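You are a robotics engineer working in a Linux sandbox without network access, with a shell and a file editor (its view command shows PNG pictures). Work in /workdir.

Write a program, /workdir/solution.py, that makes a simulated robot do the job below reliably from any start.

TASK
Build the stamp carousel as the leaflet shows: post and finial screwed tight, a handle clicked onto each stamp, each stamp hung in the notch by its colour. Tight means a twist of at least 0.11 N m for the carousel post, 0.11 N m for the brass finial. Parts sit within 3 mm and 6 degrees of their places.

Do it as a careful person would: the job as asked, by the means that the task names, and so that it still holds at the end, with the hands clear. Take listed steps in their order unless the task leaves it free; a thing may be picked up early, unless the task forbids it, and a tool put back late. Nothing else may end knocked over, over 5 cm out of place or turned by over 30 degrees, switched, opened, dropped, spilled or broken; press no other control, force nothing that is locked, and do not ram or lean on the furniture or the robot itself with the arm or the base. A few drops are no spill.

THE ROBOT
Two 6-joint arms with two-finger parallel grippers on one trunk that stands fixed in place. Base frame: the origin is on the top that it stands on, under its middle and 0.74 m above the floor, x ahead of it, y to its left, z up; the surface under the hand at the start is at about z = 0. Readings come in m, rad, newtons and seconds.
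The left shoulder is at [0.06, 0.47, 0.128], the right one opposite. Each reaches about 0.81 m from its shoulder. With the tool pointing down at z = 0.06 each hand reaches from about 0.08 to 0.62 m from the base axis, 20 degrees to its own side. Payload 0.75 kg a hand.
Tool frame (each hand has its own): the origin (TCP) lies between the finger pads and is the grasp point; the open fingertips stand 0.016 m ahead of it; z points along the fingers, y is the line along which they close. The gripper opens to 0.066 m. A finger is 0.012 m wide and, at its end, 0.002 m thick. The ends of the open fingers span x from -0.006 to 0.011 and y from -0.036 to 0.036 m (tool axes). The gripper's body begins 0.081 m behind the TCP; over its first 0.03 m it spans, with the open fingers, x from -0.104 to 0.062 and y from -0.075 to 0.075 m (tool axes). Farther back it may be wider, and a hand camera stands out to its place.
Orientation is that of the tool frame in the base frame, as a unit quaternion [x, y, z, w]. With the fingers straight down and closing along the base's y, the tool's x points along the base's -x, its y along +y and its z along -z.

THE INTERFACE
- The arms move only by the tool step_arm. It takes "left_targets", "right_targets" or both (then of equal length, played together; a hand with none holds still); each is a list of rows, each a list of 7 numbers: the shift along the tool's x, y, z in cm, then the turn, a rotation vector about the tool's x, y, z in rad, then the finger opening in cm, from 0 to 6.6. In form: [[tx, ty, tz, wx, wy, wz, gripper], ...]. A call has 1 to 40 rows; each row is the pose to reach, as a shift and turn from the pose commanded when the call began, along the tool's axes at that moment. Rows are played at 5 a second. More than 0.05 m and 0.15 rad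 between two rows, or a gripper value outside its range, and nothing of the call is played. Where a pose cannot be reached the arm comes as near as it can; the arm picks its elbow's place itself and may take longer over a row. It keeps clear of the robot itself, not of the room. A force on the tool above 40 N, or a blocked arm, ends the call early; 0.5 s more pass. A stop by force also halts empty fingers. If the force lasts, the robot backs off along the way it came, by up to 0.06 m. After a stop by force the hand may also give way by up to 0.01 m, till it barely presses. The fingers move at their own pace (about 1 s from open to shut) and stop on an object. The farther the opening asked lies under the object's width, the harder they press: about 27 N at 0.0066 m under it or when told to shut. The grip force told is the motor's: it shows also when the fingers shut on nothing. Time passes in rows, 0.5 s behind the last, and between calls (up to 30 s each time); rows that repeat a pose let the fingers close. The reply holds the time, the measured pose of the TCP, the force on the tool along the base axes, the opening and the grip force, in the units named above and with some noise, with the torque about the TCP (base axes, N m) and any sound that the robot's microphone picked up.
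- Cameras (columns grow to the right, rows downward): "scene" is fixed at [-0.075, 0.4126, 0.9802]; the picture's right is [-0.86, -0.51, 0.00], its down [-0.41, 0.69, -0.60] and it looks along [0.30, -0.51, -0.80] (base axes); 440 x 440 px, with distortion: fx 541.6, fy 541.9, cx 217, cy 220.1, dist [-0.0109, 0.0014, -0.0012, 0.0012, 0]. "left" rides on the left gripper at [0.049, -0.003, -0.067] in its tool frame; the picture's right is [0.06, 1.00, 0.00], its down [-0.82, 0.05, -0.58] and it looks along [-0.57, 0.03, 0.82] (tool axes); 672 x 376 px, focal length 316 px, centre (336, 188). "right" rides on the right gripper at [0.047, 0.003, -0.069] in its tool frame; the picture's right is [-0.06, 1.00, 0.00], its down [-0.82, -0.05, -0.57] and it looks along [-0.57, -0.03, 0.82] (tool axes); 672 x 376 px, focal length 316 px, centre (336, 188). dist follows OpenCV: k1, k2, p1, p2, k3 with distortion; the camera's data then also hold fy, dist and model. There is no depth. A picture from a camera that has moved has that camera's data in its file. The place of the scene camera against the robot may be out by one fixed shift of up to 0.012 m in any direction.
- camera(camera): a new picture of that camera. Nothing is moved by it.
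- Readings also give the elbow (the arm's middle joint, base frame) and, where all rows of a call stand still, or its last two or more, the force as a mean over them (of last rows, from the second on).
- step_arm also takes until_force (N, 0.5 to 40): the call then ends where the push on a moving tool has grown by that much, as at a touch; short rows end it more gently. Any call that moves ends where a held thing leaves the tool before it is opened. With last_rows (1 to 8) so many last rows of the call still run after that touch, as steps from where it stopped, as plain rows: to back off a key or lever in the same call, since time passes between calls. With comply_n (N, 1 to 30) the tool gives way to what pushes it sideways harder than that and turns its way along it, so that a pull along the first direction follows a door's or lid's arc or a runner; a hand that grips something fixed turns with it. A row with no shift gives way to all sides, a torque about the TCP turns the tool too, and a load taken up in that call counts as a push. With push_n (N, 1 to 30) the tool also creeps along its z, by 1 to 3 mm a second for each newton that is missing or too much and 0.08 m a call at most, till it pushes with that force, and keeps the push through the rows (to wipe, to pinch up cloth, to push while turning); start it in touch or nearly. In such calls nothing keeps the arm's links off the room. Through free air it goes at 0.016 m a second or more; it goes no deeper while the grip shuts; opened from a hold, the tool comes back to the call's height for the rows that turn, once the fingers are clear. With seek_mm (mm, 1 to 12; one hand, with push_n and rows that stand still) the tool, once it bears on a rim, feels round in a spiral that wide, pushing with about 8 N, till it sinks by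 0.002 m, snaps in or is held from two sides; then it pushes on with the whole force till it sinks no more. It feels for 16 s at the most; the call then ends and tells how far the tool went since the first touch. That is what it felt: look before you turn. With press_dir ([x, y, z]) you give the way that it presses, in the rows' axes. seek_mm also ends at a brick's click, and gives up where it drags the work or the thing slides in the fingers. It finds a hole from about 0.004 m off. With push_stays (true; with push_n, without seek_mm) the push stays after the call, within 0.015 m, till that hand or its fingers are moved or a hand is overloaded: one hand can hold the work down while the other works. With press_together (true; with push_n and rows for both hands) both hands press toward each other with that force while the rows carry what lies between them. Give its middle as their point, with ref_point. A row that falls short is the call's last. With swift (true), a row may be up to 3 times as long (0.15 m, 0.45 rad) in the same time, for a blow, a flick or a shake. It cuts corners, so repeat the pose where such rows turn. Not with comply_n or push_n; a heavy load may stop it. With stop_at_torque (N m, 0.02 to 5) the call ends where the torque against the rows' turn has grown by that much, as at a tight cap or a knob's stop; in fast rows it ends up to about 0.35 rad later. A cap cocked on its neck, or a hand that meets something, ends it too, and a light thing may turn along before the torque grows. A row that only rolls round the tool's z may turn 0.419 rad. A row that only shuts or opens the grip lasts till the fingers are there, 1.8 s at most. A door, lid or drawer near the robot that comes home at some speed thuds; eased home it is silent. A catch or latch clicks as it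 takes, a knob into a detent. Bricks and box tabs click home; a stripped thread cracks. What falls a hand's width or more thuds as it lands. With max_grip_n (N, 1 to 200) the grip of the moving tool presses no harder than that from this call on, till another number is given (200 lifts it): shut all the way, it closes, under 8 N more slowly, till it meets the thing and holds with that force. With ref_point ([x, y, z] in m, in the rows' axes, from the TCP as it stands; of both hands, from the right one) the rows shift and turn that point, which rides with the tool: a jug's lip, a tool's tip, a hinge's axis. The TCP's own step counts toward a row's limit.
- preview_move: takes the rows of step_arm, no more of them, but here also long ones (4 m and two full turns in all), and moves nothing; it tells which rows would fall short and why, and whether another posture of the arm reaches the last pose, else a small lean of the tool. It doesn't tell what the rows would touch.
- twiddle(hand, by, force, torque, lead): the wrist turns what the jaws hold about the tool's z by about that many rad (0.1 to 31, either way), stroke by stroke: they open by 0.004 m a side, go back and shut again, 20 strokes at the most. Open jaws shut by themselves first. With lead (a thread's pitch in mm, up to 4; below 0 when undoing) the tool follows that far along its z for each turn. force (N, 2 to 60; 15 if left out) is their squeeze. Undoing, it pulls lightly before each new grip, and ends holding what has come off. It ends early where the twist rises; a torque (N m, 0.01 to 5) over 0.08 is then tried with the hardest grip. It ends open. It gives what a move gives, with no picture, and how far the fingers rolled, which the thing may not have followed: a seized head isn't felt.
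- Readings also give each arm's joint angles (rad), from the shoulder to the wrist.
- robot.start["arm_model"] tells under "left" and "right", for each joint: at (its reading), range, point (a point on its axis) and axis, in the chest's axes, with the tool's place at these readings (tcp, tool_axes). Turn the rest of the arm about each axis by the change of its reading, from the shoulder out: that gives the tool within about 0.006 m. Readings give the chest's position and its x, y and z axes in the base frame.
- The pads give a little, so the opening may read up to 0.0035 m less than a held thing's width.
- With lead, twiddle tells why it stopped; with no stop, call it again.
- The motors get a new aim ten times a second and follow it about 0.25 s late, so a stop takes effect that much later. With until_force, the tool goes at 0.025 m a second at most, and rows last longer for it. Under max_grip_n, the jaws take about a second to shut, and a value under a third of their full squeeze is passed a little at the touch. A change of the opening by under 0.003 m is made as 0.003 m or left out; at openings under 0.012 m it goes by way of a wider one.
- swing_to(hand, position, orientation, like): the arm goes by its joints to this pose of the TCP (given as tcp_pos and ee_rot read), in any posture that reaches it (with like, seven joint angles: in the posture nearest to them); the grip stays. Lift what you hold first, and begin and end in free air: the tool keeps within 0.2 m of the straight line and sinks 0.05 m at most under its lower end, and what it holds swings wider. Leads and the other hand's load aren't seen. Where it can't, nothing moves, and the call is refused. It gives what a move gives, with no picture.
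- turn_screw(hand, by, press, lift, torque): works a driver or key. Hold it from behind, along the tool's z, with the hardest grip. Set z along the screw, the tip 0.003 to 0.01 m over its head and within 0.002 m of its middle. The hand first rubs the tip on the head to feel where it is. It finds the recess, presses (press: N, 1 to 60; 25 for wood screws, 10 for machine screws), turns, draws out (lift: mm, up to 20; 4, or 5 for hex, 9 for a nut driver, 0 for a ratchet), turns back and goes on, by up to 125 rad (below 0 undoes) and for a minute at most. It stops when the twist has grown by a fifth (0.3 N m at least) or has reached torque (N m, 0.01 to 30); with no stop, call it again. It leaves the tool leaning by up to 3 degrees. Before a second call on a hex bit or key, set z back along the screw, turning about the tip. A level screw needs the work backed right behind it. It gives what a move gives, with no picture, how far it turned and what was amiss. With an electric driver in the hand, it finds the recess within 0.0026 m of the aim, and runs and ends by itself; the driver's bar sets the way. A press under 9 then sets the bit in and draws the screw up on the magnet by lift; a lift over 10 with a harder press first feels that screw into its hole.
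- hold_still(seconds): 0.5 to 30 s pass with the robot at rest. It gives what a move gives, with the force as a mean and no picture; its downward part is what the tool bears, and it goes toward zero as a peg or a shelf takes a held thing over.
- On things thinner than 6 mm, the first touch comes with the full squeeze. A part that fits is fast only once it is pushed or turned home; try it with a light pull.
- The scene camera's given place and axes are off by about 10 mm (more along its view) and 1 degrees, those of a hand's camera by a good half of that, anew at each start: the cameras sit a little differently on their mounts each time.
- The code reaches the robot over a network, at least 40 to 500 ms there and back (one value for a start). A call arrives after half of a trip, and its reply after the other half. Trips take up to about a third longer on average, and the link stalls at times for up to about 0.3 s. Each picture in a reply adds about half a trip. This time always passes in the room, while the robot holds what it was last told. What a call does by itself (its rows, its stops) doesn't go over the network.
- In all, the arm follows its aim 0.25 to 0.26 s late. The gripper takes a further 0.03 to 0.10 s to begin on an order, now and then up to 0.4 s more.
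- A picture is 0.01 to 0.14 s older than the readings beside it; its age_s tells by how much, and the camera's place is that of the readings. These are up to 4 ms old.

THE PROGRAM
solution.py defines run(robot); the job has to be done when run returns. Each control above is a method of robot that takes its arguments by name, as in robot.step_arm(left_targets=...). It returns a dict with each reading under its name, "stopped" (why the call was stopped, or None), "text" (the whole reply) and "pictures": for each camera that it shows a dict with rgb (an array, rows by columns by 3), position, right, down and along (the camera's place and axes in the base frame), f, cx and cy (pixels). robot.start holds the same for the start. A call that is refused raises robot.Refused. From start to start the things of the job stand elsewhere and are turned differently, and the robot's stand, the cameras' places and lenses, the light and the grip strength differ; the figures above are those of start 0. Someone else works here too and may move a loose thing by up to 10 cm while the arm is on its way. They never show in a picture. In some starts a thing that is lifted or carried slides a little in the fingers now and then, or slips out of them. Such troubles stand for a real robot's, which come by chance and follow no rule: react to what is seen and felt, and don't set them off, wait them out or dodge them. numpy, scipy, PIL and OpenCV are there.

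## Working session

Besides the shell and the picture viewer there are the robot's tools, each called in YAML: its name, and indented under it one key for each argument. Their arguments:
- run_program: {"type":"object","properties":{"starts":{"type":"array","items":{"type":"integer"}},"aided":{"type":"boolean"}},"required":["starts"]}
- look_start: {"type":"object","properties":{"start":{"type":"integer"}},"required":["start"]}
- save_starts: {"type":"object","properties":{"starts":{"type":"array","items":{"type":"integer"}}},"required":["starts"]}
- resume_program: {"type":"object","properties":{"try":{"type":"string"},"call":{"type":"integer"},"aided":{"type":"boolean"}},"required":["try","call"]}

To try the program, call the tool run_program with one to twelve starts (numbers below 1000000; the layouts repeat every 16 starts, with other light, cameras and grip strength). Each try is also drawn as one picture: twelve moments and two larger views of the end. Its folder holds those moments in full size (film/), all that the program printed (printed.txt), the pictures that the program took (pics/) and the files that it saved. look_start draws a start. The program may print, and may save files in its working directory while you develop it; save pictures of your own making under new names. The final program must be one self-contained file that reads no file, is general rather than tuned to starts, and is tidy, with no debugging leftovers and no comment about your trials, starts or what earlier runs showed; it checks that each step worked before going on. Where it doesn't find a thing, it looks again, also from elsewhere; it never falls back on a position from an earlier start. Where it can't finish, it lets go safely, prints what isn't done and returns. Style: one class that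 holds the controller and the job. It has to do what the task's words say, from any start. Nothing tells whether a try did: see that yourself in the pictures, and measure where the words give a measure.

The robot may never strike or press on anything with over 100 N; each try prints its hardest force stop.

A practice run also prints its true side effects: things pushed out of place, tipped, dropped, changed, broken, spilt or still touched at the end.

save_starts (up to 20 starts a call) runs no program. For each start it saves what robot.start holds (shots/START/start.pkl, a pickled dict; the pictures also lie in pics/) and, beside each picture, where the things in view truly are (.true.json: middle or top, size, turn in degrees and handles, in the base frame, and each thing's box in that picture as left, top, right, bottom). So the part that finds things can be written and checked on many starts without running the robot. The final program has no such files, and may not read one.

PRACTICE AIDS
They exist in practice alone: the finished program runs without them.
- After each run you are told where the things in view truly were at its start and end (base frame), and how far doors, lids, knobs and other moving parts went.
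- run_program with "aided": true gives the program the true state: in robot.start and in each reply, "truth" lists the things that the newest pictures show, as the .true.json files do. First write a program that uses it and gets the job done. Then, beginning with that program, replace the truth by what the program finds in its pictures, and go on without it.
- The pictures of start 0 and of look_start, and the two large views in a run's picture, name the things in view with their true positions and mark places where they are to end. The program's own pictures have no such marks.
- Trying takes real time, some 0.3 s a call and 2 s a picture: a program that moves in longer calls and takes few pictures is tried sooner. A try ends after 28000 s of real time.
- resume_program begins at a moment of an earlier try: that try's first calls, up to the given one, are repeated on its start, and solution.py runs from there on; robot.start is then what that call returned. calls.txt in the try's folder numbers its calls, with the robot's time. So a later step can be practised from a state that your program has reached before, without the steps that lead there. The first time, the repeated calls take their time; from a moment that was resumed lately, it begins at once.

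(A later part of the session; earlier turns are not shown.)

```bash
cd /workdir && cat src/d_vision.py
```

```text
# ------------------------------------------------------------------------------------------------------------ the pictures

# One finger in the tool's axes, y counted from its pad: the corners that bound what it hides, and three of its sharp edges.
FINGER_HULL = mm([7, 0, 16, 0, 0, 16, 8.6, 2.2, 14.5, 15.5, 18, -20.7, 22, 24, -27, 28, 32, -50, 0, 45, -52, -29, 7, -55, -20, 5, -34], 3)
FINGER_EDGES = [(mm([15.41, 17.93, -20.7]), mm([8.56, 2.16, 14.24]), 20), (mm([7.04, -.07, 15.56]), mm([.53, -.13, 15.5]), 5),
                (mm([-2.43, .1, 13.11]), mm([-19.86, 4.99, -34.27]), 20)]
# How far the calibration may be from nought: joint offsets, the camera's shift and turn, and the joints' give under weight.
CAL_SPREAD = np.r_[np.radians([1.2, 1.2, 1.2, 2, 2, 2]), mm([7, 7, 7]), np.radians([.6, .6, .6, .1, .2, .4])]
AREA = np.array([[-.02, -.62], [.70, .36]])    # where the job's things are looked for


def project(view, points):
    local = (points - view.eye) @ view.R
    return local[..., :2] / np.maximum(local[..., 2:], 1e-3) * view.f + view.centre


def sight(view, pixels):
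    return np.c_[(pixels - view.centre) / view.f, np.ones(len(pixels))] @ view.R.T


def sample(image, pixels, border=cv2.BORDER_REPLICATE):
    flat = pixels.reshape(-1, 2)
    padded = np.zeros((len(flat) // 256 + 1, 256, 2), np.float32)
    padded.reshape(-1, 2)[:len(flat)] = np.clip(flat, -9999, 9999)
    values = cv2.remap(image, padded, None, cv2.INTER_LINEAR, borderMode=border)
    return values.reshape(-1, *image.shape[2:])[:len(flat)].reshape(pixels.shape[:-1] + image.shape[2:])


def in_view(view, pixels):
    return sample(view.free, pixels, cv2.BORDER_CONSTANT) > 250


def mount(arm):
    """The camera's place and axes in the tool's frame."""
    return arm.camera[0] + arm.cal[6:9], rotation(arm.cal[9:12]) @ arm.camera[1]


def place_camera(view):
    view.chain = forward(view.arm, view.q + bend(view.arm, view.load))
    shift, turn = mount(view.arm)
    view.eye, view.R = view.chain.p + view.chain.R @ shift, view.chain.R @ turn


def mask_fingers(view):
    free = np.full(view.image.shape[:2], 255, np.uint8)
    for side in (1, -1):
        corners = (FINGER_HULL + [0, view.width / 2, 0]) * [1, side, 1]
        hull = cv2.convexHull(project(view, view.chain.p + corners @ view.chain.R.T).astype(np.int32))
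        cv2.fillConvexPoly(free, hull, 0)
    view.free = cv2.erode(free, np.ones((7, 7), np.uint8), borderValue=0)


def outline(profile, origin, axis, eye, step):
    """Points on the visible outline of a turned body, about step apart, with their outward normals."""
    r, z = profile.T
    height = (eye - origin) @ axis
    toward = eye - origin - height * axis
    distance = norm(toward) + 1e-9
    frame = np.array([toward / distance, cross(axis, toward / distance), axis])
    dr, dz = np.diff(r), np.diff(z)
    length = np.hypot(dr, dz)
    out, up = dz / length, -dr / length
    limit = np.arccos(np.clip((out * r[:-1] - up * (height - z[:-1])) / (np.maximum(out, 1e-9) * distance), -1, 1))
    rows = []
    for i in range(len(length)):
        if 0 < limit[i] < np.pi:
            count = max(1, round(length[i] / step))
            rows += [(i + (k + .5) / count, limit[i], 0) for k in range(count)]
        if i and dr[i - 1] * dz[i] > dz[i - 1] * dr[i]:
            count = round(abs(limit[i] - limit[i - 1]) * r[i] / step)
            rows += [(i, limit[i - 1] + (limit[i] - limit[i - 1]) * (k + .5) / count, 1) for k in range(count)]
    rows = np.array(rows).reshape(-1, 3)
    index, angle, on_rim = np.r_[rows, rows * [1, -1, 1]].T
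    i, c, s, knots = index.astype(int), np.cos(angle), np.sin(angle), np.arange(len(r))
    points = np.c_[c * np.interp(index, knots, r), s * np.interp(index, knots, r), np.interp(index, knots, z)]
    rays = unit([distance, 0, height] - points)
    normals = np.c_[out[i] * c, out[i] * s, up[i]]
    rim = unit(cross(rays, np.c_[-s, c, 0 * c]))
    rim *= np.sign((rim * (normals + np.c_[out[i - 1] * c, out[i - 1] * s, up[i - 1]])).sum(1))[:, None]
    normals = np.where(on_rim[:, None] > 0, rim, normals)
    probes = (points + normals * .0003)[:, None] + rays[:, None] * np.geomspace(.002, np.hypot(z[-1], 2 * r.max()), 18)[:, None]
    seen = ~(np.hypot(probes[..., 0], probes[..., 1]) < np.interp(probes[..., 2], z, r, left=-1, right=-1)).any(1)
    return origin + points[seen] @ frame, normals[seen] @ frame


def edges(view, pixels, normals, paint, reach):
    """The offset along each normal at which the material ends, the edge's contrast, and the likeness just inside it."""
    steps = np.arange(-reach - 3, reach + 3.1, .5)
    line = pixels[:, None] + normals[:, None] * steps[:, None]
    aside = (normals[:, ::-1] * [.9, -.9])[:, None]
    rgb = sample(view.image, np.array([line - aside, line, line + aside])).astype(np.float32).mean(0)
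    like, tone = likeness(paint, rgb, 22), np.sqrt(rgb)
    jump = tone[:, 3:-9] - tone[:, 9:-3]
    contrast = norm(jump - .5 * jump.mean(-1, keepdims=True))
    inner, outer = (like[:, :-12] + like[:, 2:-10]) / 2, (like[:, 10:-2] + like[:, 12:]) / 2
    merit = contrast ** .75 * (.3 + inner) * (1.3 - outer) * np.exp(-.5 * (steps[6:-6] / (reach + 1)) ** 2)
    rows, best = np.arange(len(pixels)), merit.argmax(1)
    window = rgb[rows[:, None], best[:, None] + np.arange(13)]
    levels = (window * unit(window[:, :3].mean(1) - window[:, -3:].mean(1))[:, None]).sum(2)
    slope = levels[:, :-2] - levels[:, 2:]
    slope = np.maximum(slope - .4 * slope.max(1, keepdims=True), 0) + 1e-6
    offsets = steps[6:-6][best] + slope @ np.arange(-2.5, 2.6, .5) / slope.sum(1)
    return offsets, contrast[rows, best], likeness(paint, window[:, [0, 2]], 8).mean(1)


def edge_slopes(view, points, normals, pivot):
    """How each point moves along its normal in the picture as its body shifts and turns about the pivot."""
    local = (points - view.eye) @ view.R
    gradient = np.c_[normals, -(normals * local[:, :2]).sum(1) / local[:, 2]] * (view.f / local[:, 2:]) @ view.R.T
    return np.c_[gradient, cross(points - pivot, gradient)]


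def trace(view, piece, pivot, reach, solids):
    """Holds a part's outline against a picture. None if too little of it shows."""
    model, centre = PARTS[piece.kind], core_of(piece)
    depth = (centre - view.eye) @ view.R[:, 2]
    if depth < .05 or norm(centre - view.eye) > .55 or (abs(project(view, centre) - view.centre) > view.centre + 120).any():
        return None
    points, normals = outline(model.profile, piece.o, piece.a, view.eye, max(3 * depth / view.f, model.core[0] / 14))
    pixels = project(view, points)
    shown = in_view(view, pixels) & ~hidden(points, view.eye, solids)
    if shown.sum() < max(10, .1 * len(shown)):
        return None
    points, pixels, normals = points[shown], pixels[shown], unit((normals[shown] @ view.R)[:, :2])
    paints, heights = np.full(len(points), model.paint, object), (points - piece.o) @ piece.a * 1000
    for paint, low, high in model.trim:
        paints[(low < heights) & (heights < high)] = paint
    offsets, contrast, inner = measured = np.zeros((3, len(points)))
    for paint in set(paints):
        measured[:, paints == paint] = edges(view, pixels[paints == paint], normals[paints == paint], paint, reach)
    sharp = ramp(contrast, (.2, .6, 99, 99)) * ramp(abs(offsets), (-1, 0, 1, 2.2))
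    return Record(kind=piece.kind, shown=shown.mean(), size=model.core[0] / depth * view.f,
                  slopes=edge_slopes(view, points, normals, pivot), offsets=offsets, pixels=pixels,
                  trust=ramp(contrast, (.15, .5, 99, 99)) * (.3 + .7 * inner), sharp=sharp * ramp(contrast, (-1, 1.5, 99, 99)),
                  score=sharp.mean() * (.4 + .6 * ramp(inner.mean(), (.1, .6, 9, 9))))


def normal_equations(slopes, offsets, trust, scale):
    weights = trust / (1 + (offsets / scale) ** 2)
    return slopes.T @ (slopes * weights[:, None]), slopes.T @ (offsets * weights)


def shifted(piece, pivot, step):
    turn = rotation(step[3:])
    return Record(kind=piece.kind, o=pivot + step[:3] + turn @ (piece.o - pivot), a=turn @ piece.a)


def fit(views, pieces, spread, solids, reaches=(6, 4, 2, 2)):
    """Fits a part, and the pieces that move with it, to their outlines in these pictures.
    spread: how far it may shift along, and turn about, the base's axes; solids: what may hide it."""
    prior = np.diag(np.asarray(spread, float) ** -2) if np.ndim(spread) == 1 else np.linalg.inv(spread)
    moved, traces = np.zeros(6), []
    for reach in reaches:
        pivot = core_of(pieces[0])
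        traces = [t for piece in pieces for blinds in [np.r_[solids, solids_of(other for other in pieces if other is not piece)]]
                  for t in (trace(view, piece, pivot, reach, blinds) for view in views) if t]
        if not traces:
            return None
        slopes, offsets, trust = (np.concatenate([getattr(t, name) for t in traces]) for name in ('slopes', 'offsets', 'trust'))
        step = np.zeros(6)
        for scale in (.6 * reach, .35 * reach, .25 * reach):
            matrix, pull = normal_equations(slopes, offsets - slopes @ step, trust * .3, scale)
            step += np.linalg.solve(matrix + prior, pull - prior @ (moved + step))
        pieces, moved = [shifted(piece, pivot, step) for piece in pieces], moved + step
    return Record(**vars(pieces[0]), pieces=pieces, traces=traces, information=matrix, pull=prior @ moved, moved=moved, size=traces[0].size,
                  score=np.average([t.score for t in traces], weights=[t.shown * t.size for t in traces]), shown=sum(t.shown for t in traces),
                  sharp=np.concatenate([t.sharp for t in traces]))


def plain(found, least=.55):
    """Whether a fit shows its part beyond doubt."""
    return bool(found and found.score > least and found.shown > .4)


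def fit_wheel(view, wheel, spread, solids, reach, yaw):
    """Fits the wheel by its hub, its rim and its colour dots. The heading of the red notch is None unless a dot shows well;
    where the dots leave a doubt, the one nearer to yaw is taken."""
    pieces, frame = [Record(kind=kind, o=wheel.o, a=wheel.a) for kind in ('hub', 'rim')], turning(UP, wheel.a)
    angles = np.arange(72) * np.pi / 36
    ring = np.array([wheel.o + frame @ rot_z(angle) @ DOT for angle in angles])
    pixels = project(view, ring)
    rgb, shown = sample(view.image, pixels), in_view(view, pixels) & ~hidden(ring, view.eye, np.r_[solids, solids_of(pieces)])
    votes = sum(np.roll(likeness(colour, rgb) * shown, -12 * k) for k, colour in enumerate(COLOURS))
    votes = sum(np.roll(votes, k) * (3 - abs(k)) for k in range(-2, 3)) / 9
    red = (votes + .7 * (np.cos(angles - yaw) > .87)).argmax()
    if votes[red] > .8:
        pieces += [Record(kind=colour + ' dot', o=ring[(red + 12 * k) % 72], a=wheel.a) for k, colour in enumerate(COLOURS)]
    found = fit([view], pieces, spread, solids, (reach,) * (reach > 14) + (14, 8, 5, 3, 2))
    if found:
        dots = sum(t.score * t.shown for t in found.traces if t.kind.endswith('dot'))
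        found.kind, found.yaw = 'wheel', heading(found.pieces[2].o - found.o) if dots > .9 else None
    return found


def guesses(views, kind, rests, count):
    """Poses at which the colours in these pictures suggest such a part, the likeliest first."""
    model = PARTS[kind]
    maps, centres, axes = [], [], []
    for view in views:
        free = (view.free[::2, ::2] > 0).astype(np.float32)
        like = likeness(model.paint, cv2.GaussianBlur(view.image, (3, 3), 0)[::2, ::2]) * free
        maps.append(np.dstack([like, free]))
        blurred = cv2.GaussianBlur(like, (0, 0), .25 * model.core[0] * view.f / max(1.15 * view.eye[2], .1))
        rows, columns = np.nonzero((blurred == cv2.dilate(blurred, np.ones((7, 7)))) & (blurred > .25))
        best = np.argsort(-blurred[rows, columns])[:30]
        for ray in sight(view, 2. * np.c_[columns[best], rows[best]]):
            for height, tilt in rests:
                centre = view.eye + ray * (height - view.eye[2]) / min(ray[2], -1e-3)
                if norm(centre - view.eye) < .5 and (centre[:2] > AREA[0]).all() and (centre[:2] < AREA[1]).all():
                    for yaw in np.arange(16 if tilt else 1) * np.pi / 8:
                        centres.append(centre)
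                        axes.append(level(yaw) * np.sin(tilt) + UP * np.cos(tilt))

    def merit(centres, axes):
        side = unit(cross(axes + [1e-3, 0, 0], UP))
        frames, origins, shares = np.stack([side, cross(axes, side), axes], 1), centres - axes * model.core[1], []
        for probes in (model.inside, model.outside):
            points, sums = origins[:, None] + probes @ frames, np.zeros((len(origins), 2))
            for view, colours in zip(views, maps):
                near = (norm(centres - view.eye) < .5) & (abs(project(view, centres) - view.centre) < view.centre + 30).all(1)
                sums[near] += sample(colours, project(view, points[near]) / 2, cv2.BORDER_CONSTANT).mean(1)
            shares.append(sums[:, 0] / (sums[:, 1] + .1 * np.sqrt(len(views))))
        return shares[0] - .6 * shares[1]

    if not centres:
        return []
    centres, axes = np.array(centres), np.array(axes)
    order = np.argsort(-merit(centres, axes))
    cells = np.c_[centres[order] / model.core[0], axes[order] * 1.5].round()
    order = order[np.sort(np.unique(cells, axis=0, return_index=True)[1])[:count]]
    centres, axes, rows = centres[order], axes[order], np.arange(len(order))
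    for step in max(model.length, 2 * model.core[0]) * np.array([.2, .12, .07, .035]):
        trials = centres[:, None] + step * np.array([0 * UP] + [level(a + step * 999) for a in np.arange(8) * np.pi / 4])
        merits = merit(trials.reshape(-1, 3), axes.repeat(9, 0)).reshape(-1, 9)
        centres, best = trials[rows, merits.argmax(1)], merits.max(1)
    return [Record(kind=kind, o=centres[i] - axes[i] * model.core[1], a=axes[i]) for i in np.argsort(-best) if best[i] > .12]


def deepest_shade(views, block):
    """The chroma of the most colourful patches of a block, which tells red from pink however the light bleaches their tops."""
    first, second = across(block.a)
    rim = np.array([.016 * (np.cos(a) * first + np.sin(a) * second) + z * block.a for a in np.arange(24) * np.pi / 12 for z in (.006, .013)])
    pixels = [project(view, block.o + rim) for view in views]
    hue, chroma, _ = shades(np.concatenate([sample(view.image, p)[in_view(view, p)] for view, p in zip(views, pixels)]))
    return np.percentile(np.r_[chroma[abs(hue + 10) < 26], 0], 90)


def overlap(first, second):
    """Whether two parts would claim the same room."""
    inner = first.o + np.outer(np.linspace(.25, .75, 5) * PARTS[first.kind].length, first.a)
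    return solid_distance(inner, solids_of([second])).min() < .002
```

```bash
cd /workdir && cat src/g_see.py src/h_room.py
```

```text
    # ---- seeing

    def snap(self, arm):
        picture = self.robot.camera(camera=arm.name)['pictures'][arm.name]
        view = Record(arm=arm, q=arm.q, load=weight(forward(arm, arm.q)), width=arm.width, sightings={},
                      image=cv2.LUT(np.ascontiguousarray(picture['rgb']), arm.balance),
                      f=picture['f'], centre=np.array([picture['cx'], picture['cy']]) - .5)
        place_camera(view)
        mask_fingers(view)
        return view

    def fit_fingers(self, arm, views):
        """Tells how the camera sits on its mount from where the open fingers show in its pictures."""
        backdrop = np.sort([view.image for view in views], axis=0)[-2]
        gradient = [cv2.Sobel(np.sqrt(cv2.GaussianBlur(backdrop[..., 1].astype(np.float32), (0, 0), 3)), -1, *d) for d in ((1, 0), (0, 1))]
        view = Record(image=backdrop, f=views[0].f, centre=views[0].centre)
        view.eye, view.R = mount(arm)
        points, normals = [], []
        for side in (1, -1):
            for first, last, count in FINGER_EDGES:
                points.append((np.linspace(first, last, count) + [0, views[0].width / 2, 0]) * [1, side, 1])
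                along = unit(np.diff(project(view, points[-1][[0, -1]]), axis=0)[0])
                normals += [side * np.array([-along[1], along[0]])] * count
        points, normals = np.concatenate(points), np.array(normals)
        shifts = np.stack(np.meshgrid(*[np.arange(-.02, .0201, .0016)] * 3), -1).reshape(-1, 3)
        pixels = project(view, points - shifts[:, None])
        merit = sum(sample(g, pixels, cv2.BORDER_CONSTANT) * n for g, n in zip(gradient, normals.T)).mean(1)
        arm.cal[6:9] = shifts[merit.argmax()]
        prior = np.diag(CAL_SPREAD[6:12] ** -2)
        for reach in (8, 5, 3, 2, 2):
            view.eye, view.R = mount(arm)
            pixels = project(view, points)
            offsets, contrast, _ = edges(view, pixels, normals, 'black', reach)
            trust = ramp(contrast, (.5, 1.5, 99, 99)) * (abs(pixels - view.centre) < view.centre - 4).all(1)
            matrix, pull = normal_equations(-edge_slopes(view, points, normals, view.eye), offsets, trust, .5 * reach)
            arm.cal[6:12] += np.linalg.solve(matrix + prior, pull - prior @ arm.cal[6:12])
        mean, information = arm.cal_prior
        mean[6:12] = arm.cal[6:12]
        information[6:12, 6:12] = np.linalg.inv(np.linalg.inv(matrix + prior) + np.diag([.0003] * 3 + [.002] * 3) ** 2)
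        for view in views:
            place_camera(view)
            mask_fingers(view)

    def others(self, *things):
        return solids_of([thing for thing in self.things if not among(thing, things)])

    def put(self, thing, origin, axis=UP):
        """Notes that a thing has come to rest at a new place."""
        thing.o, thing.a, thing.known = np.array(origin), np.array(axis), True
        spread, model = np.array([.03, .03, .004, .15, .15, .15]), PARTS[thing.kind]
        core = core_of(thing)
        supports = (0, BOARD_TOP, BLOCK_TOP) if upright(thing) and thing.kind == 'handle' else (0, BOARD_TOP)
        support = min(supports if thing.seat is None else thing.seat[2:], key=lambda z: abs(core[2] - z - model.core[int(upright(thing))]))
        height = support + model.core[int(upright(thing))]
        if upright(thing) and abs(core[2] - height) < .005:
            thing.o, thing.a = core * FLAT + UP * support, UP
            spread[2:] = .0002 + support / 50, .002, .002, .002
        elif thing.kind == 'handle' and abs(core[2] - height) < .0035:
            thing.o, spread[2] = thing.o + UP * (height - core[2]), .0005
        thing.spot = Record(index=len(self.spots), core=core_of(thing), a=thing.a, first=(core_of(thing), thing.a), spread=spread)
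        self.spots.append(thing.spot)
        self.follow()
        return thing

    def seat(self, thing, offset):
        """Notes that a part sits on the carousel, this far from the foot's middle."""
        thing.seat = offset
        if thing is self.wheel:
            self.anchor = thing
            self.put(thing, self.foot.o * FLAT + offset)
        self.follow()

    def forget(self, thing):
        """Notes that a thing has to be looked for. Till then the arms keep clear of where it was."""
        thing.known, thing.spot = False, None
        if thing is not self.anchor:
            thing.seat = None
        self.follow()

    def follow(self):
        """Keeps the fitted parts with what they are fitted to."""
        for thing in self.parts:
            if thing.seat is not None and thing is not self.anchor:
                thing.o, thing.a = self.anchor.o * FLAT + rot_z(self.wheel_yaw) @ thing.seat, UP
                thing.known, thing.spot = self.anchor.known, None
            if thing.block:
                thing.block.o, thing.block.a = thing.o - thing.a * BLOCK_TOP, thing.a
                thing.block.known, thing.block.spot = thing.known, None

    def missing(self):
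        """The parts that have to be looked for."""
        fitted = [handle.block for handle in self.handles]
        return [thing for thing in self.parts if not thing.known and (thing.seat is None or thing is self.anchor) and not among(thing, fitted)]

    def note(self, view, thing, found):
        """Keeps a fit, in the camera's axes, as a measurement for the calibration."""
        covariance = np.linalg.inv(found.information + np.diag([400.] * 3 + [4.] * 3))
        offset, ray = covariance @ found.pull, core_of(found) - view.eye
        covariance[:3, :3] += np.eye(3) * (.0016 * norm(ray)) ** 2 + np.outer(ray, ray) * (.7 / found.size) ** 2
        covariance[3:, 3:] += np.eye(3) * .03 ** 2
        to_camera = np.kron(np.eye(2), view.R.T)
        whiten = np.linalg.cholesky(np.linalg.inv(to_camera @ covariance @ to_camera.T)).T
        view.sightings[thing.spot.index] = (ray @ view.R, found.a @ view.R, to_camera @ offset, whiten)

    def adjust(self, scales=(3,)):
        """Fits the calibration of both arms and the places of all things to every measurement so far."""
        size = 30 + 6 * len(self.spots)
        for scale in scales:
            matrix, pull = np.zeros((size, size)), np.zeros(size)
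            for arm in self.arms:
                block = slice(15 * arm.index, 15 * arm.index + 15)
                matrix[block, block], pull[block] = arm.cal_prior[1], arm.cal_prior[1] @ (arm.cal_prior[0] - arm.cal)
            for spot in self.spots:
                block = slice(30 + 6 * spot.index, 36 + 6 * spot.index)
                matrix[block, block] = np.diag(spot.spread ** -2)
                pull[block] = np.r_[spot.first[0] - spot.core, cross(spot.a, spot.first[1])] / spot.spread ** 2
            for view in self.views:
                chain, to_camera = view.chain, np.kron(np.eye(2), view.R.T)
                for index, (core, axis, offset, whiten) in view.sightings.items():
                    spot = self.spots[index]
                    error = whiten @ (np.r_[(spot.core - view.eye) @ view.R - core, cross(axis, spot.a @ view.R)] - offset)
                    joints = np.c_[cross(chain.axes, spot.core - chain.points), chain.axes]
                    loaded = joints * view.load[:, None]
                    motion = np.r_[joints, np.c_[chain.R.T, np.zeros((3, 3))], np.c_[cross(chain.R.T, spot.core - view.eye), chain.R.T],
                                   [loaded[1], loaded[2], loaded[3] + loaded[4]]]
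                    slopes = whiten @ to_camera @ np.c_[-motion.T, np.eye(6)]
                    where = np.r_[15 * view.arm.index + np.arange(15), 30 + 6 * index + np.arange(6)]
                    trust = 1 / (1 + error @ error / scale ** 2)
                    matrix[np.ix_(where, where)] += trust * slopes.T @ slopes
                    pull[where] -= trust * slopes.T @ error
            step = np.linalg.solve(matrix, pull)
            for arm in self.arms:
                arm.cal = arm.cal + step[15 * arm.index:15 * arm.index + 15]
            for spot, change in zip(self.spots, step[30:].reshape(-1, 6)):
                spot.core, spot.a = spot.core + change[:3], rotation(change[3:]) @ spot.a
            for view in self.views:
                place_camera(view)
        for thing in self.things:
            if thing.spot:
                thing.a = thing.spot.a
                thing.o = thing.spot.core - thing.a * PARTS[thing.kind].core[1]
        self.follow()

    def refit(self, view, thing, leeway=.003, reaches=(5, 3, 2)):
        """The thing as this one picture shows it, or None. How the wheel is turned is noted on the way."""
        spread = [leeway, leeway, leeway / 3] + [.01 + leeway * 2 if upright(thing) else .05] * 3
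        solids = np.r_[self.others(thing, thing.block), solids_of(in_room(hold, view.chain) for hold in self.load(view.arm))]
        if thing.kind != 'wheel':
            pieces = [thing, block_of(thing, thing.block.kind)] if thing.block and thing.block.done else [thing]
            found = fit([view], pieces, spread, solids, reaches)
            # A wide search may take the edge of a shadow for the outline.
            narrow = found and found.score < .85 and reaches[0] > 5 and fit([view], pieces, spread, solids, (4, 3, 2))
            return narrow if narrow and narrow.score > found.score + .05 else found
        found = fit_wheel(view, thing, spread[:5] + [.3], solids, reaches[0], self.wheel_yaw)
        if plain(found) and found.yaw is not None:
            self.wheel_yaw = found.yaw
            self.follow()
        return found

    def measure_all(self, views, leeway, reaches):
        for view in views:
            view.sightings = {}
            for thing in self.things:
                found = thing.spot and self.refit(view, thing, leeway, reaches)
                if plain(found):
                    self.note(view, thing, found)
        self.adjust((12, 6, 3, 3))

    def search(self, kind, views, rests, leeway=.002, tries=10):
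        """Parts of this kind that the pictures show and that are not known yet, the surest first."""
        tried, found, solids = [], [], self.others()
        for guess in guesses(views, kind, rests, 5 * tries):
            core = core_of(guess)
            if any(norm(core - c) < .6 * PARTS[kind].core[0] and guess.a @ a > .85 for c, a in tried):
                continue
            if any(overlap(guess, thing) for thing in self.things + [f for f in found if f.score > .75]) \
                    or any(box_distance(core[None], leaflet)[0] < 0 for leaflet in self.leaflets):
                continue
            near = sorted((view for view in views if in_view(view, project(view, core))), key=lambda view: norm(view.eye - core))[:6]
            tried.append((core, guess.a))
            reach = round(max(7, PARTS[kind].core[0] * 350))
            spread = [.01, .01, leeway] + [leeway * 5 if upright(guess) else .2] * 3
            result = fit(near, [guess], spread, solids, (reach, reach // 2 + 2, 4, 2, 2))
            if result and .45 < result.score < .85 and not upright(guess):
                result = fit(near, [result], spread, solids, (reach, 4, 2, 2))
            if result and result.score > .5 and result.shown > .55 and abs(core_of(result)[2] - core[2]) < .003 + 2 * leeway \
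                    and abs(result.a[2] - guess.a[2]) < .3:
                result.merit = result.score - .15 / result.shown - .1 * (not upright(result))
                if kind not in ('red', 'pink') or (deepest_shade(near, result) > .8) == (kind == 'red'):
                    found.append(result)
            if len(tried) >= tries:
                break
        kept = []
        for result in sorted(found, key=lambda f: -f.merit):
            if not any(overlap(result, other) or overlap(other, result) for other in kept + self.things):
                kept.append(result)
        return kept

    def calibrate(self, views):
        """The first calibration: parts that exist only once, found in each picture on its own, tie the pictures together."""
        for arm in self.arms:
            self.fit_fingers(arm, [view for view in views if view.arm is arm])
        for thing in [self.foot, self.wheel, self.post] + self.blocks[:5]:
            seen = [(view, found) for view in views
                    for found in self.search(thing.kind, [view], PARTS[thing.kind].rests[:1], .006, 3) if found.score > .6]
            groups = [[(view, other) for view, other in seen if norm(other.o - found.o) < .05] for _, found in seen]
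            group = max(groups, key=lambda group: sum(found.score - .55 for _, found in group), default=[])
            if len(group) > 1:
                self.put(thing, np.mean([found.o for _, found in group], axis=0) * FLAT)
                for view, found in group:
                    self.note(view, thing, found)
        self.views += views
        self.adjust((50, 20, 10, 5, 3))
        self.measure_all(views, .005, (8, 5, 3, 2))

    def find(self, kind, views):
        """Adds the parts of a kind that are missing, as far as the pictures show them."""
        rests = PARTS[kind].rests if kind != self.anchor.kind else [(self.anchor.seat[2] + PARTS[kind].core[1], 0)]
        for rests, least in ((rests, .5),) if kind == 'handle' else ((rests[:1], .7), (rests, .55)):
            wanted = [thing for thing in self.missing() if thing.kind == kind and not thing.block]
            results = self.search(kind, views, rests, tries=6 + 10 * len(wanted)) if wanted else []
            for thing, found in zip(wanted, sorted((found for found in results if found.score > least), key=self.doubted)):
                self.put(thing, found.o, found.a)

    def find_stamp(self, views, handle):
        """Looks for a clicked stamp that has gone astray: by its handle, and by either end of its block."""
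        colour, best = handle.block.kind, .5
        places = self.search('handle', views, PARTS['handle'].rests, tries=20)
        places += [Record(kind='handle', o=core_of(found) + axis * (BLOCK_TOP - PARTS[colour].core[1]), a=axis)
                   for found in self.search(colour, views, PARTS[colour].rests) for axis in (found.a, -found.a)]
        solids = self.others(handle, handle.block)
        for place in places:
            found = fit(views, [place, block_of(place, colour)], [.005] * 3 + [.2] * 3, solids, (8, 5, 3, 2))
            traces = [[t for t in found.traces if t.kind == kind] if found else [] for kind in ('handle', colour)]
            merit = min(sum(t.score * t.shown for t in own) / (sum(t.shown for t in own) + .1) for own in traces) * .9 ** self.doubted(place)
            if merit > best:
                best = merit
                self.put(handle, found.o, found.a)

    def doubted(self, thing):
        """How often a close look has shown no such part at this place."""
        return sum(kind == thing.kind and norm(core_of(thing) - place) < .01 for kind, place in self.doubts)

    def take_stock(self, views):
        for kind in ('foot', 'wheel', 'post') + COLOURS + ('finial', 'handle'):
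            self.find(kind, views)
        for handle in self.handles:
            for block in self.blocks:
                if handle.spot and block.spot and norm(core_of(block_of(handle, block.kind)) - core_of(block)) < .01:
                    handle.block = block
        self.follow()

    # ---- the room

    def learn_light(self, arm, views):
        arm.balance = white_balance(mat_tint(views, 160, 215) - MAT)
        for view in views:
            view.image = cv2.LUT(view.image, arm.balance)
        arm.mat = mat_tint(views)

    def map_leaflets(self, views):
        """The leaflets lean back in one plane: the one in which their print agrees between the pictures."""
        prints = []
        for view in views:
            grey, free = np.log(view.image[..., 1].astype(np.float32) + 20), (view.free > 0).astype(np.float32)
            fine, coarse = (cv2.GaussianBlur(grey * free, (0, 0), s) / (cv2.GaussianBlur(free, (0, 0), s) + 1e-3) for s in (2, 8))
            prints.append(np.clip(fine - coarse, -.15, .15) * free)

        def axes(yaw):
            return rot_z(yaw) @ rot_y(LEAFLET_LEAN)

        def pixels(view, plane, along, upward):
            frame = axes(plane[1])
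            return project(view, [plane[0], 0, 0] + along[:, None] * frame[:, 1] + upward[:, None, None] * frame[:, 2])

        def agreement(plane):
            grid = np.arange(-.42, .4, .007), np.arange(.01, .25, .007)
            layers = np.array([sample(image, pixels(view, plane, *grid), cv2.BORDER_CONSTANT) for view, image in zip(views, prints)])
            return (layers.sum(0) ** 2 - (layers ** 2).sum(0)).mean()

        plane = max(((d, yaw) for d in np.arange(.42, .66, .007) for yaw in np.arange(-.15, .16, .05)), key=agreement)
        for step in (1, .5, .25):
            plane = max(((plane[0] + d * step * .004, plane[1] + yaw * step * .02) for d in (-1, 0, 1) for yaw in (-1, 0, 1)), key=agreement)
        along, paper, seen = np.arange(-.6, .7, .003), 0, 0
        for view in views:
            where = pixels(view, plane, along, np.arange(.012, .09, .003))
            shown = in_view(view, where)
            paper, seen = paper + (shown & ~bare(view.arm, sample(view.image, where))).sum(0), seen + shown.sum(0)
        printed = cv2.morphologyEx((paper >= .7 * seen).astype(np.uint8), cv2.MORPH_OPEN, np.ones((5, 1)))
        printed = cv2.morphologyEx(printed, cv2.MORPH_CLOSE, np.ones((21, 1))).ravel()
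        self.leaflets = []
        for first, last in np.nonzero(np.diff(np.r_[0, printed, 0]))[0].reshape(-1, 2):
            if last - first > 20:
                low, high = along[first] - .003, along[last - 1] + .003
                centre = [plane[0], 0, 0] + axes(plane[1]) @ [.1, (low + high) / 2, .13]
                self.leaflets.append(Record(centre=centre, axes=axes(plane[1]), half=np.array([.1, (high - low) / 2, .18])))

    def plan_view(self, views, height, judge):
        """Each picture's verdict on each cell of the table at this height; not a number where it does not show the cell."""
        cells, solids, layers = CELLS.reshape(-1, 3) + UP * height, self.others(), []
        for view in views:
            pixels, layer = project(view, cells), np.full(len(cells), np.nan, np.float32)
            shown = np.nonzero(in_view(view, pixels) & (norm(cells - view.eye) < .5))[0]
            for chunk in np.array_split(shown, 8):
                chunk = chunk[~hidden(cells[chunk], view.eye, solids, .003)]
                layer[chunk] = judge(view.arm, sample(view.image, pixels[chunk]))
            layers.append(layer.reshape(CELLS.shape[:2]))
        return np.array(layers)

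    def map_board(self, views):
        layers = self.plan_view(views, BOARD_TOP, lambda _, rgb: likeness('beech', rgb) - .5)
        wood = (np.nansum(layers, 0) / (np.isfinite(layers).sum(0) + .5)).astype(np.float32)
        wood[CELLS[..., 0] > np.min([box.centre[0] for box in self.leaflets] + [1.]) - .14] = 0
        inner = np.array([(x, y, 0) for x in np.linspace(-1, 1, 21) for y in np.linspace(-1, 1, 15)]) * (BOARD_HALF - .002)
        edge = inner[(abs(inner[:, :2]) > BOARD_HALF[:2] - .003).any(1)]
        outer = edge * (BOARD_HALF + .005) / (BOARD_HALF - .002 + 1e-9)

        def cover(pose):
            inside, rim, outside = (sample(wood, cell_of(points @ rot_z(pose[2]).T + [*pose[:2], 0])).mean() for points in (inner, edge, outer))
            return inside + rim - outside

        middle = CELLS[np.unravel_index(cv2.blur(wood, (33, 33)).argmax(), wood.shape)]
        pose = max((np.array([middle[0] + x, middle[1] + y, yaw]) for x in (-.02, 0, .02) for y in (-.02, 0, .02)
                    for yaw in np.arange(18) * np.pi / 18), key=cover)
        for step in (.008, .008, .004, .004, .002, .002, .001, .001):
            pose = max((pose + (np.array(move) - 1) * [step, step, step * 10] for move in np.ndindex(3, 3, 3)), key=cover)
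        self.boards = [Record(centre=np.array([*pose[:2], BOARD_TOP / 2]), axes=rot_z(pose[2]), half=BOARD_HALF)] if cover(pose) > .3 else []

    def map_clutter(self, views):
        """Whatever else lies on the mat, as each cell's distance from it and from all that has not been seen."""
        def empty(arm, rgb):
            _, chroma, value = shades(rgb)
            return bare(arm, rgb) | (chroma < .25) & (value > 190)

        layers = self.plan_view(views, 0, empty)
        cells, looks = CELLS.reshape(-1, 3), np.isfinite(layers).sum(0)
        known = np.min([solid_distance(cells, solids_of([thing])) for thing in self.things] + [np.ones(len(cells))]
                       + [box_distance(cells, box) - .006 for box in self.boards + self.leaflets], axis=0).reshape(looks.shape) < .012
        taken = np.where(looks > 0, np.nansum(layers > .5, 0) < .2 * looks + .1, self.clutter == 0) & ~known
        taken = cv2.morphologyEx(taken.astype(np.uint8), cv2.MORPH_OPEN, np.ones((4, 4)))
        unseen = cv2.morphologyEx(((looks == 0) & (self.unknown == 0) & ~known).astype(np.uint8), cv2.MORPH_OPEN, np.ones((7, 7)))
        self.clutter, self.unknown = (cv2.distanceTransform(1 - mask, cv2.DIST_L2, 5) * CELL for mask in (taken, taken | unseen))

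    def map_room(self, views):
        for arm in self.arms:
            self.learn_light(arm, [view for view in views if view.arm is arm])
        self.calibrate(views)
        self.map_leaflets(views)
        for _ in range(2):
            self.take_stock(views)
            self.measure_all(views, .003, (6, 3, 2))
        self.map_board(views)
        self.map_clutter(views)
```

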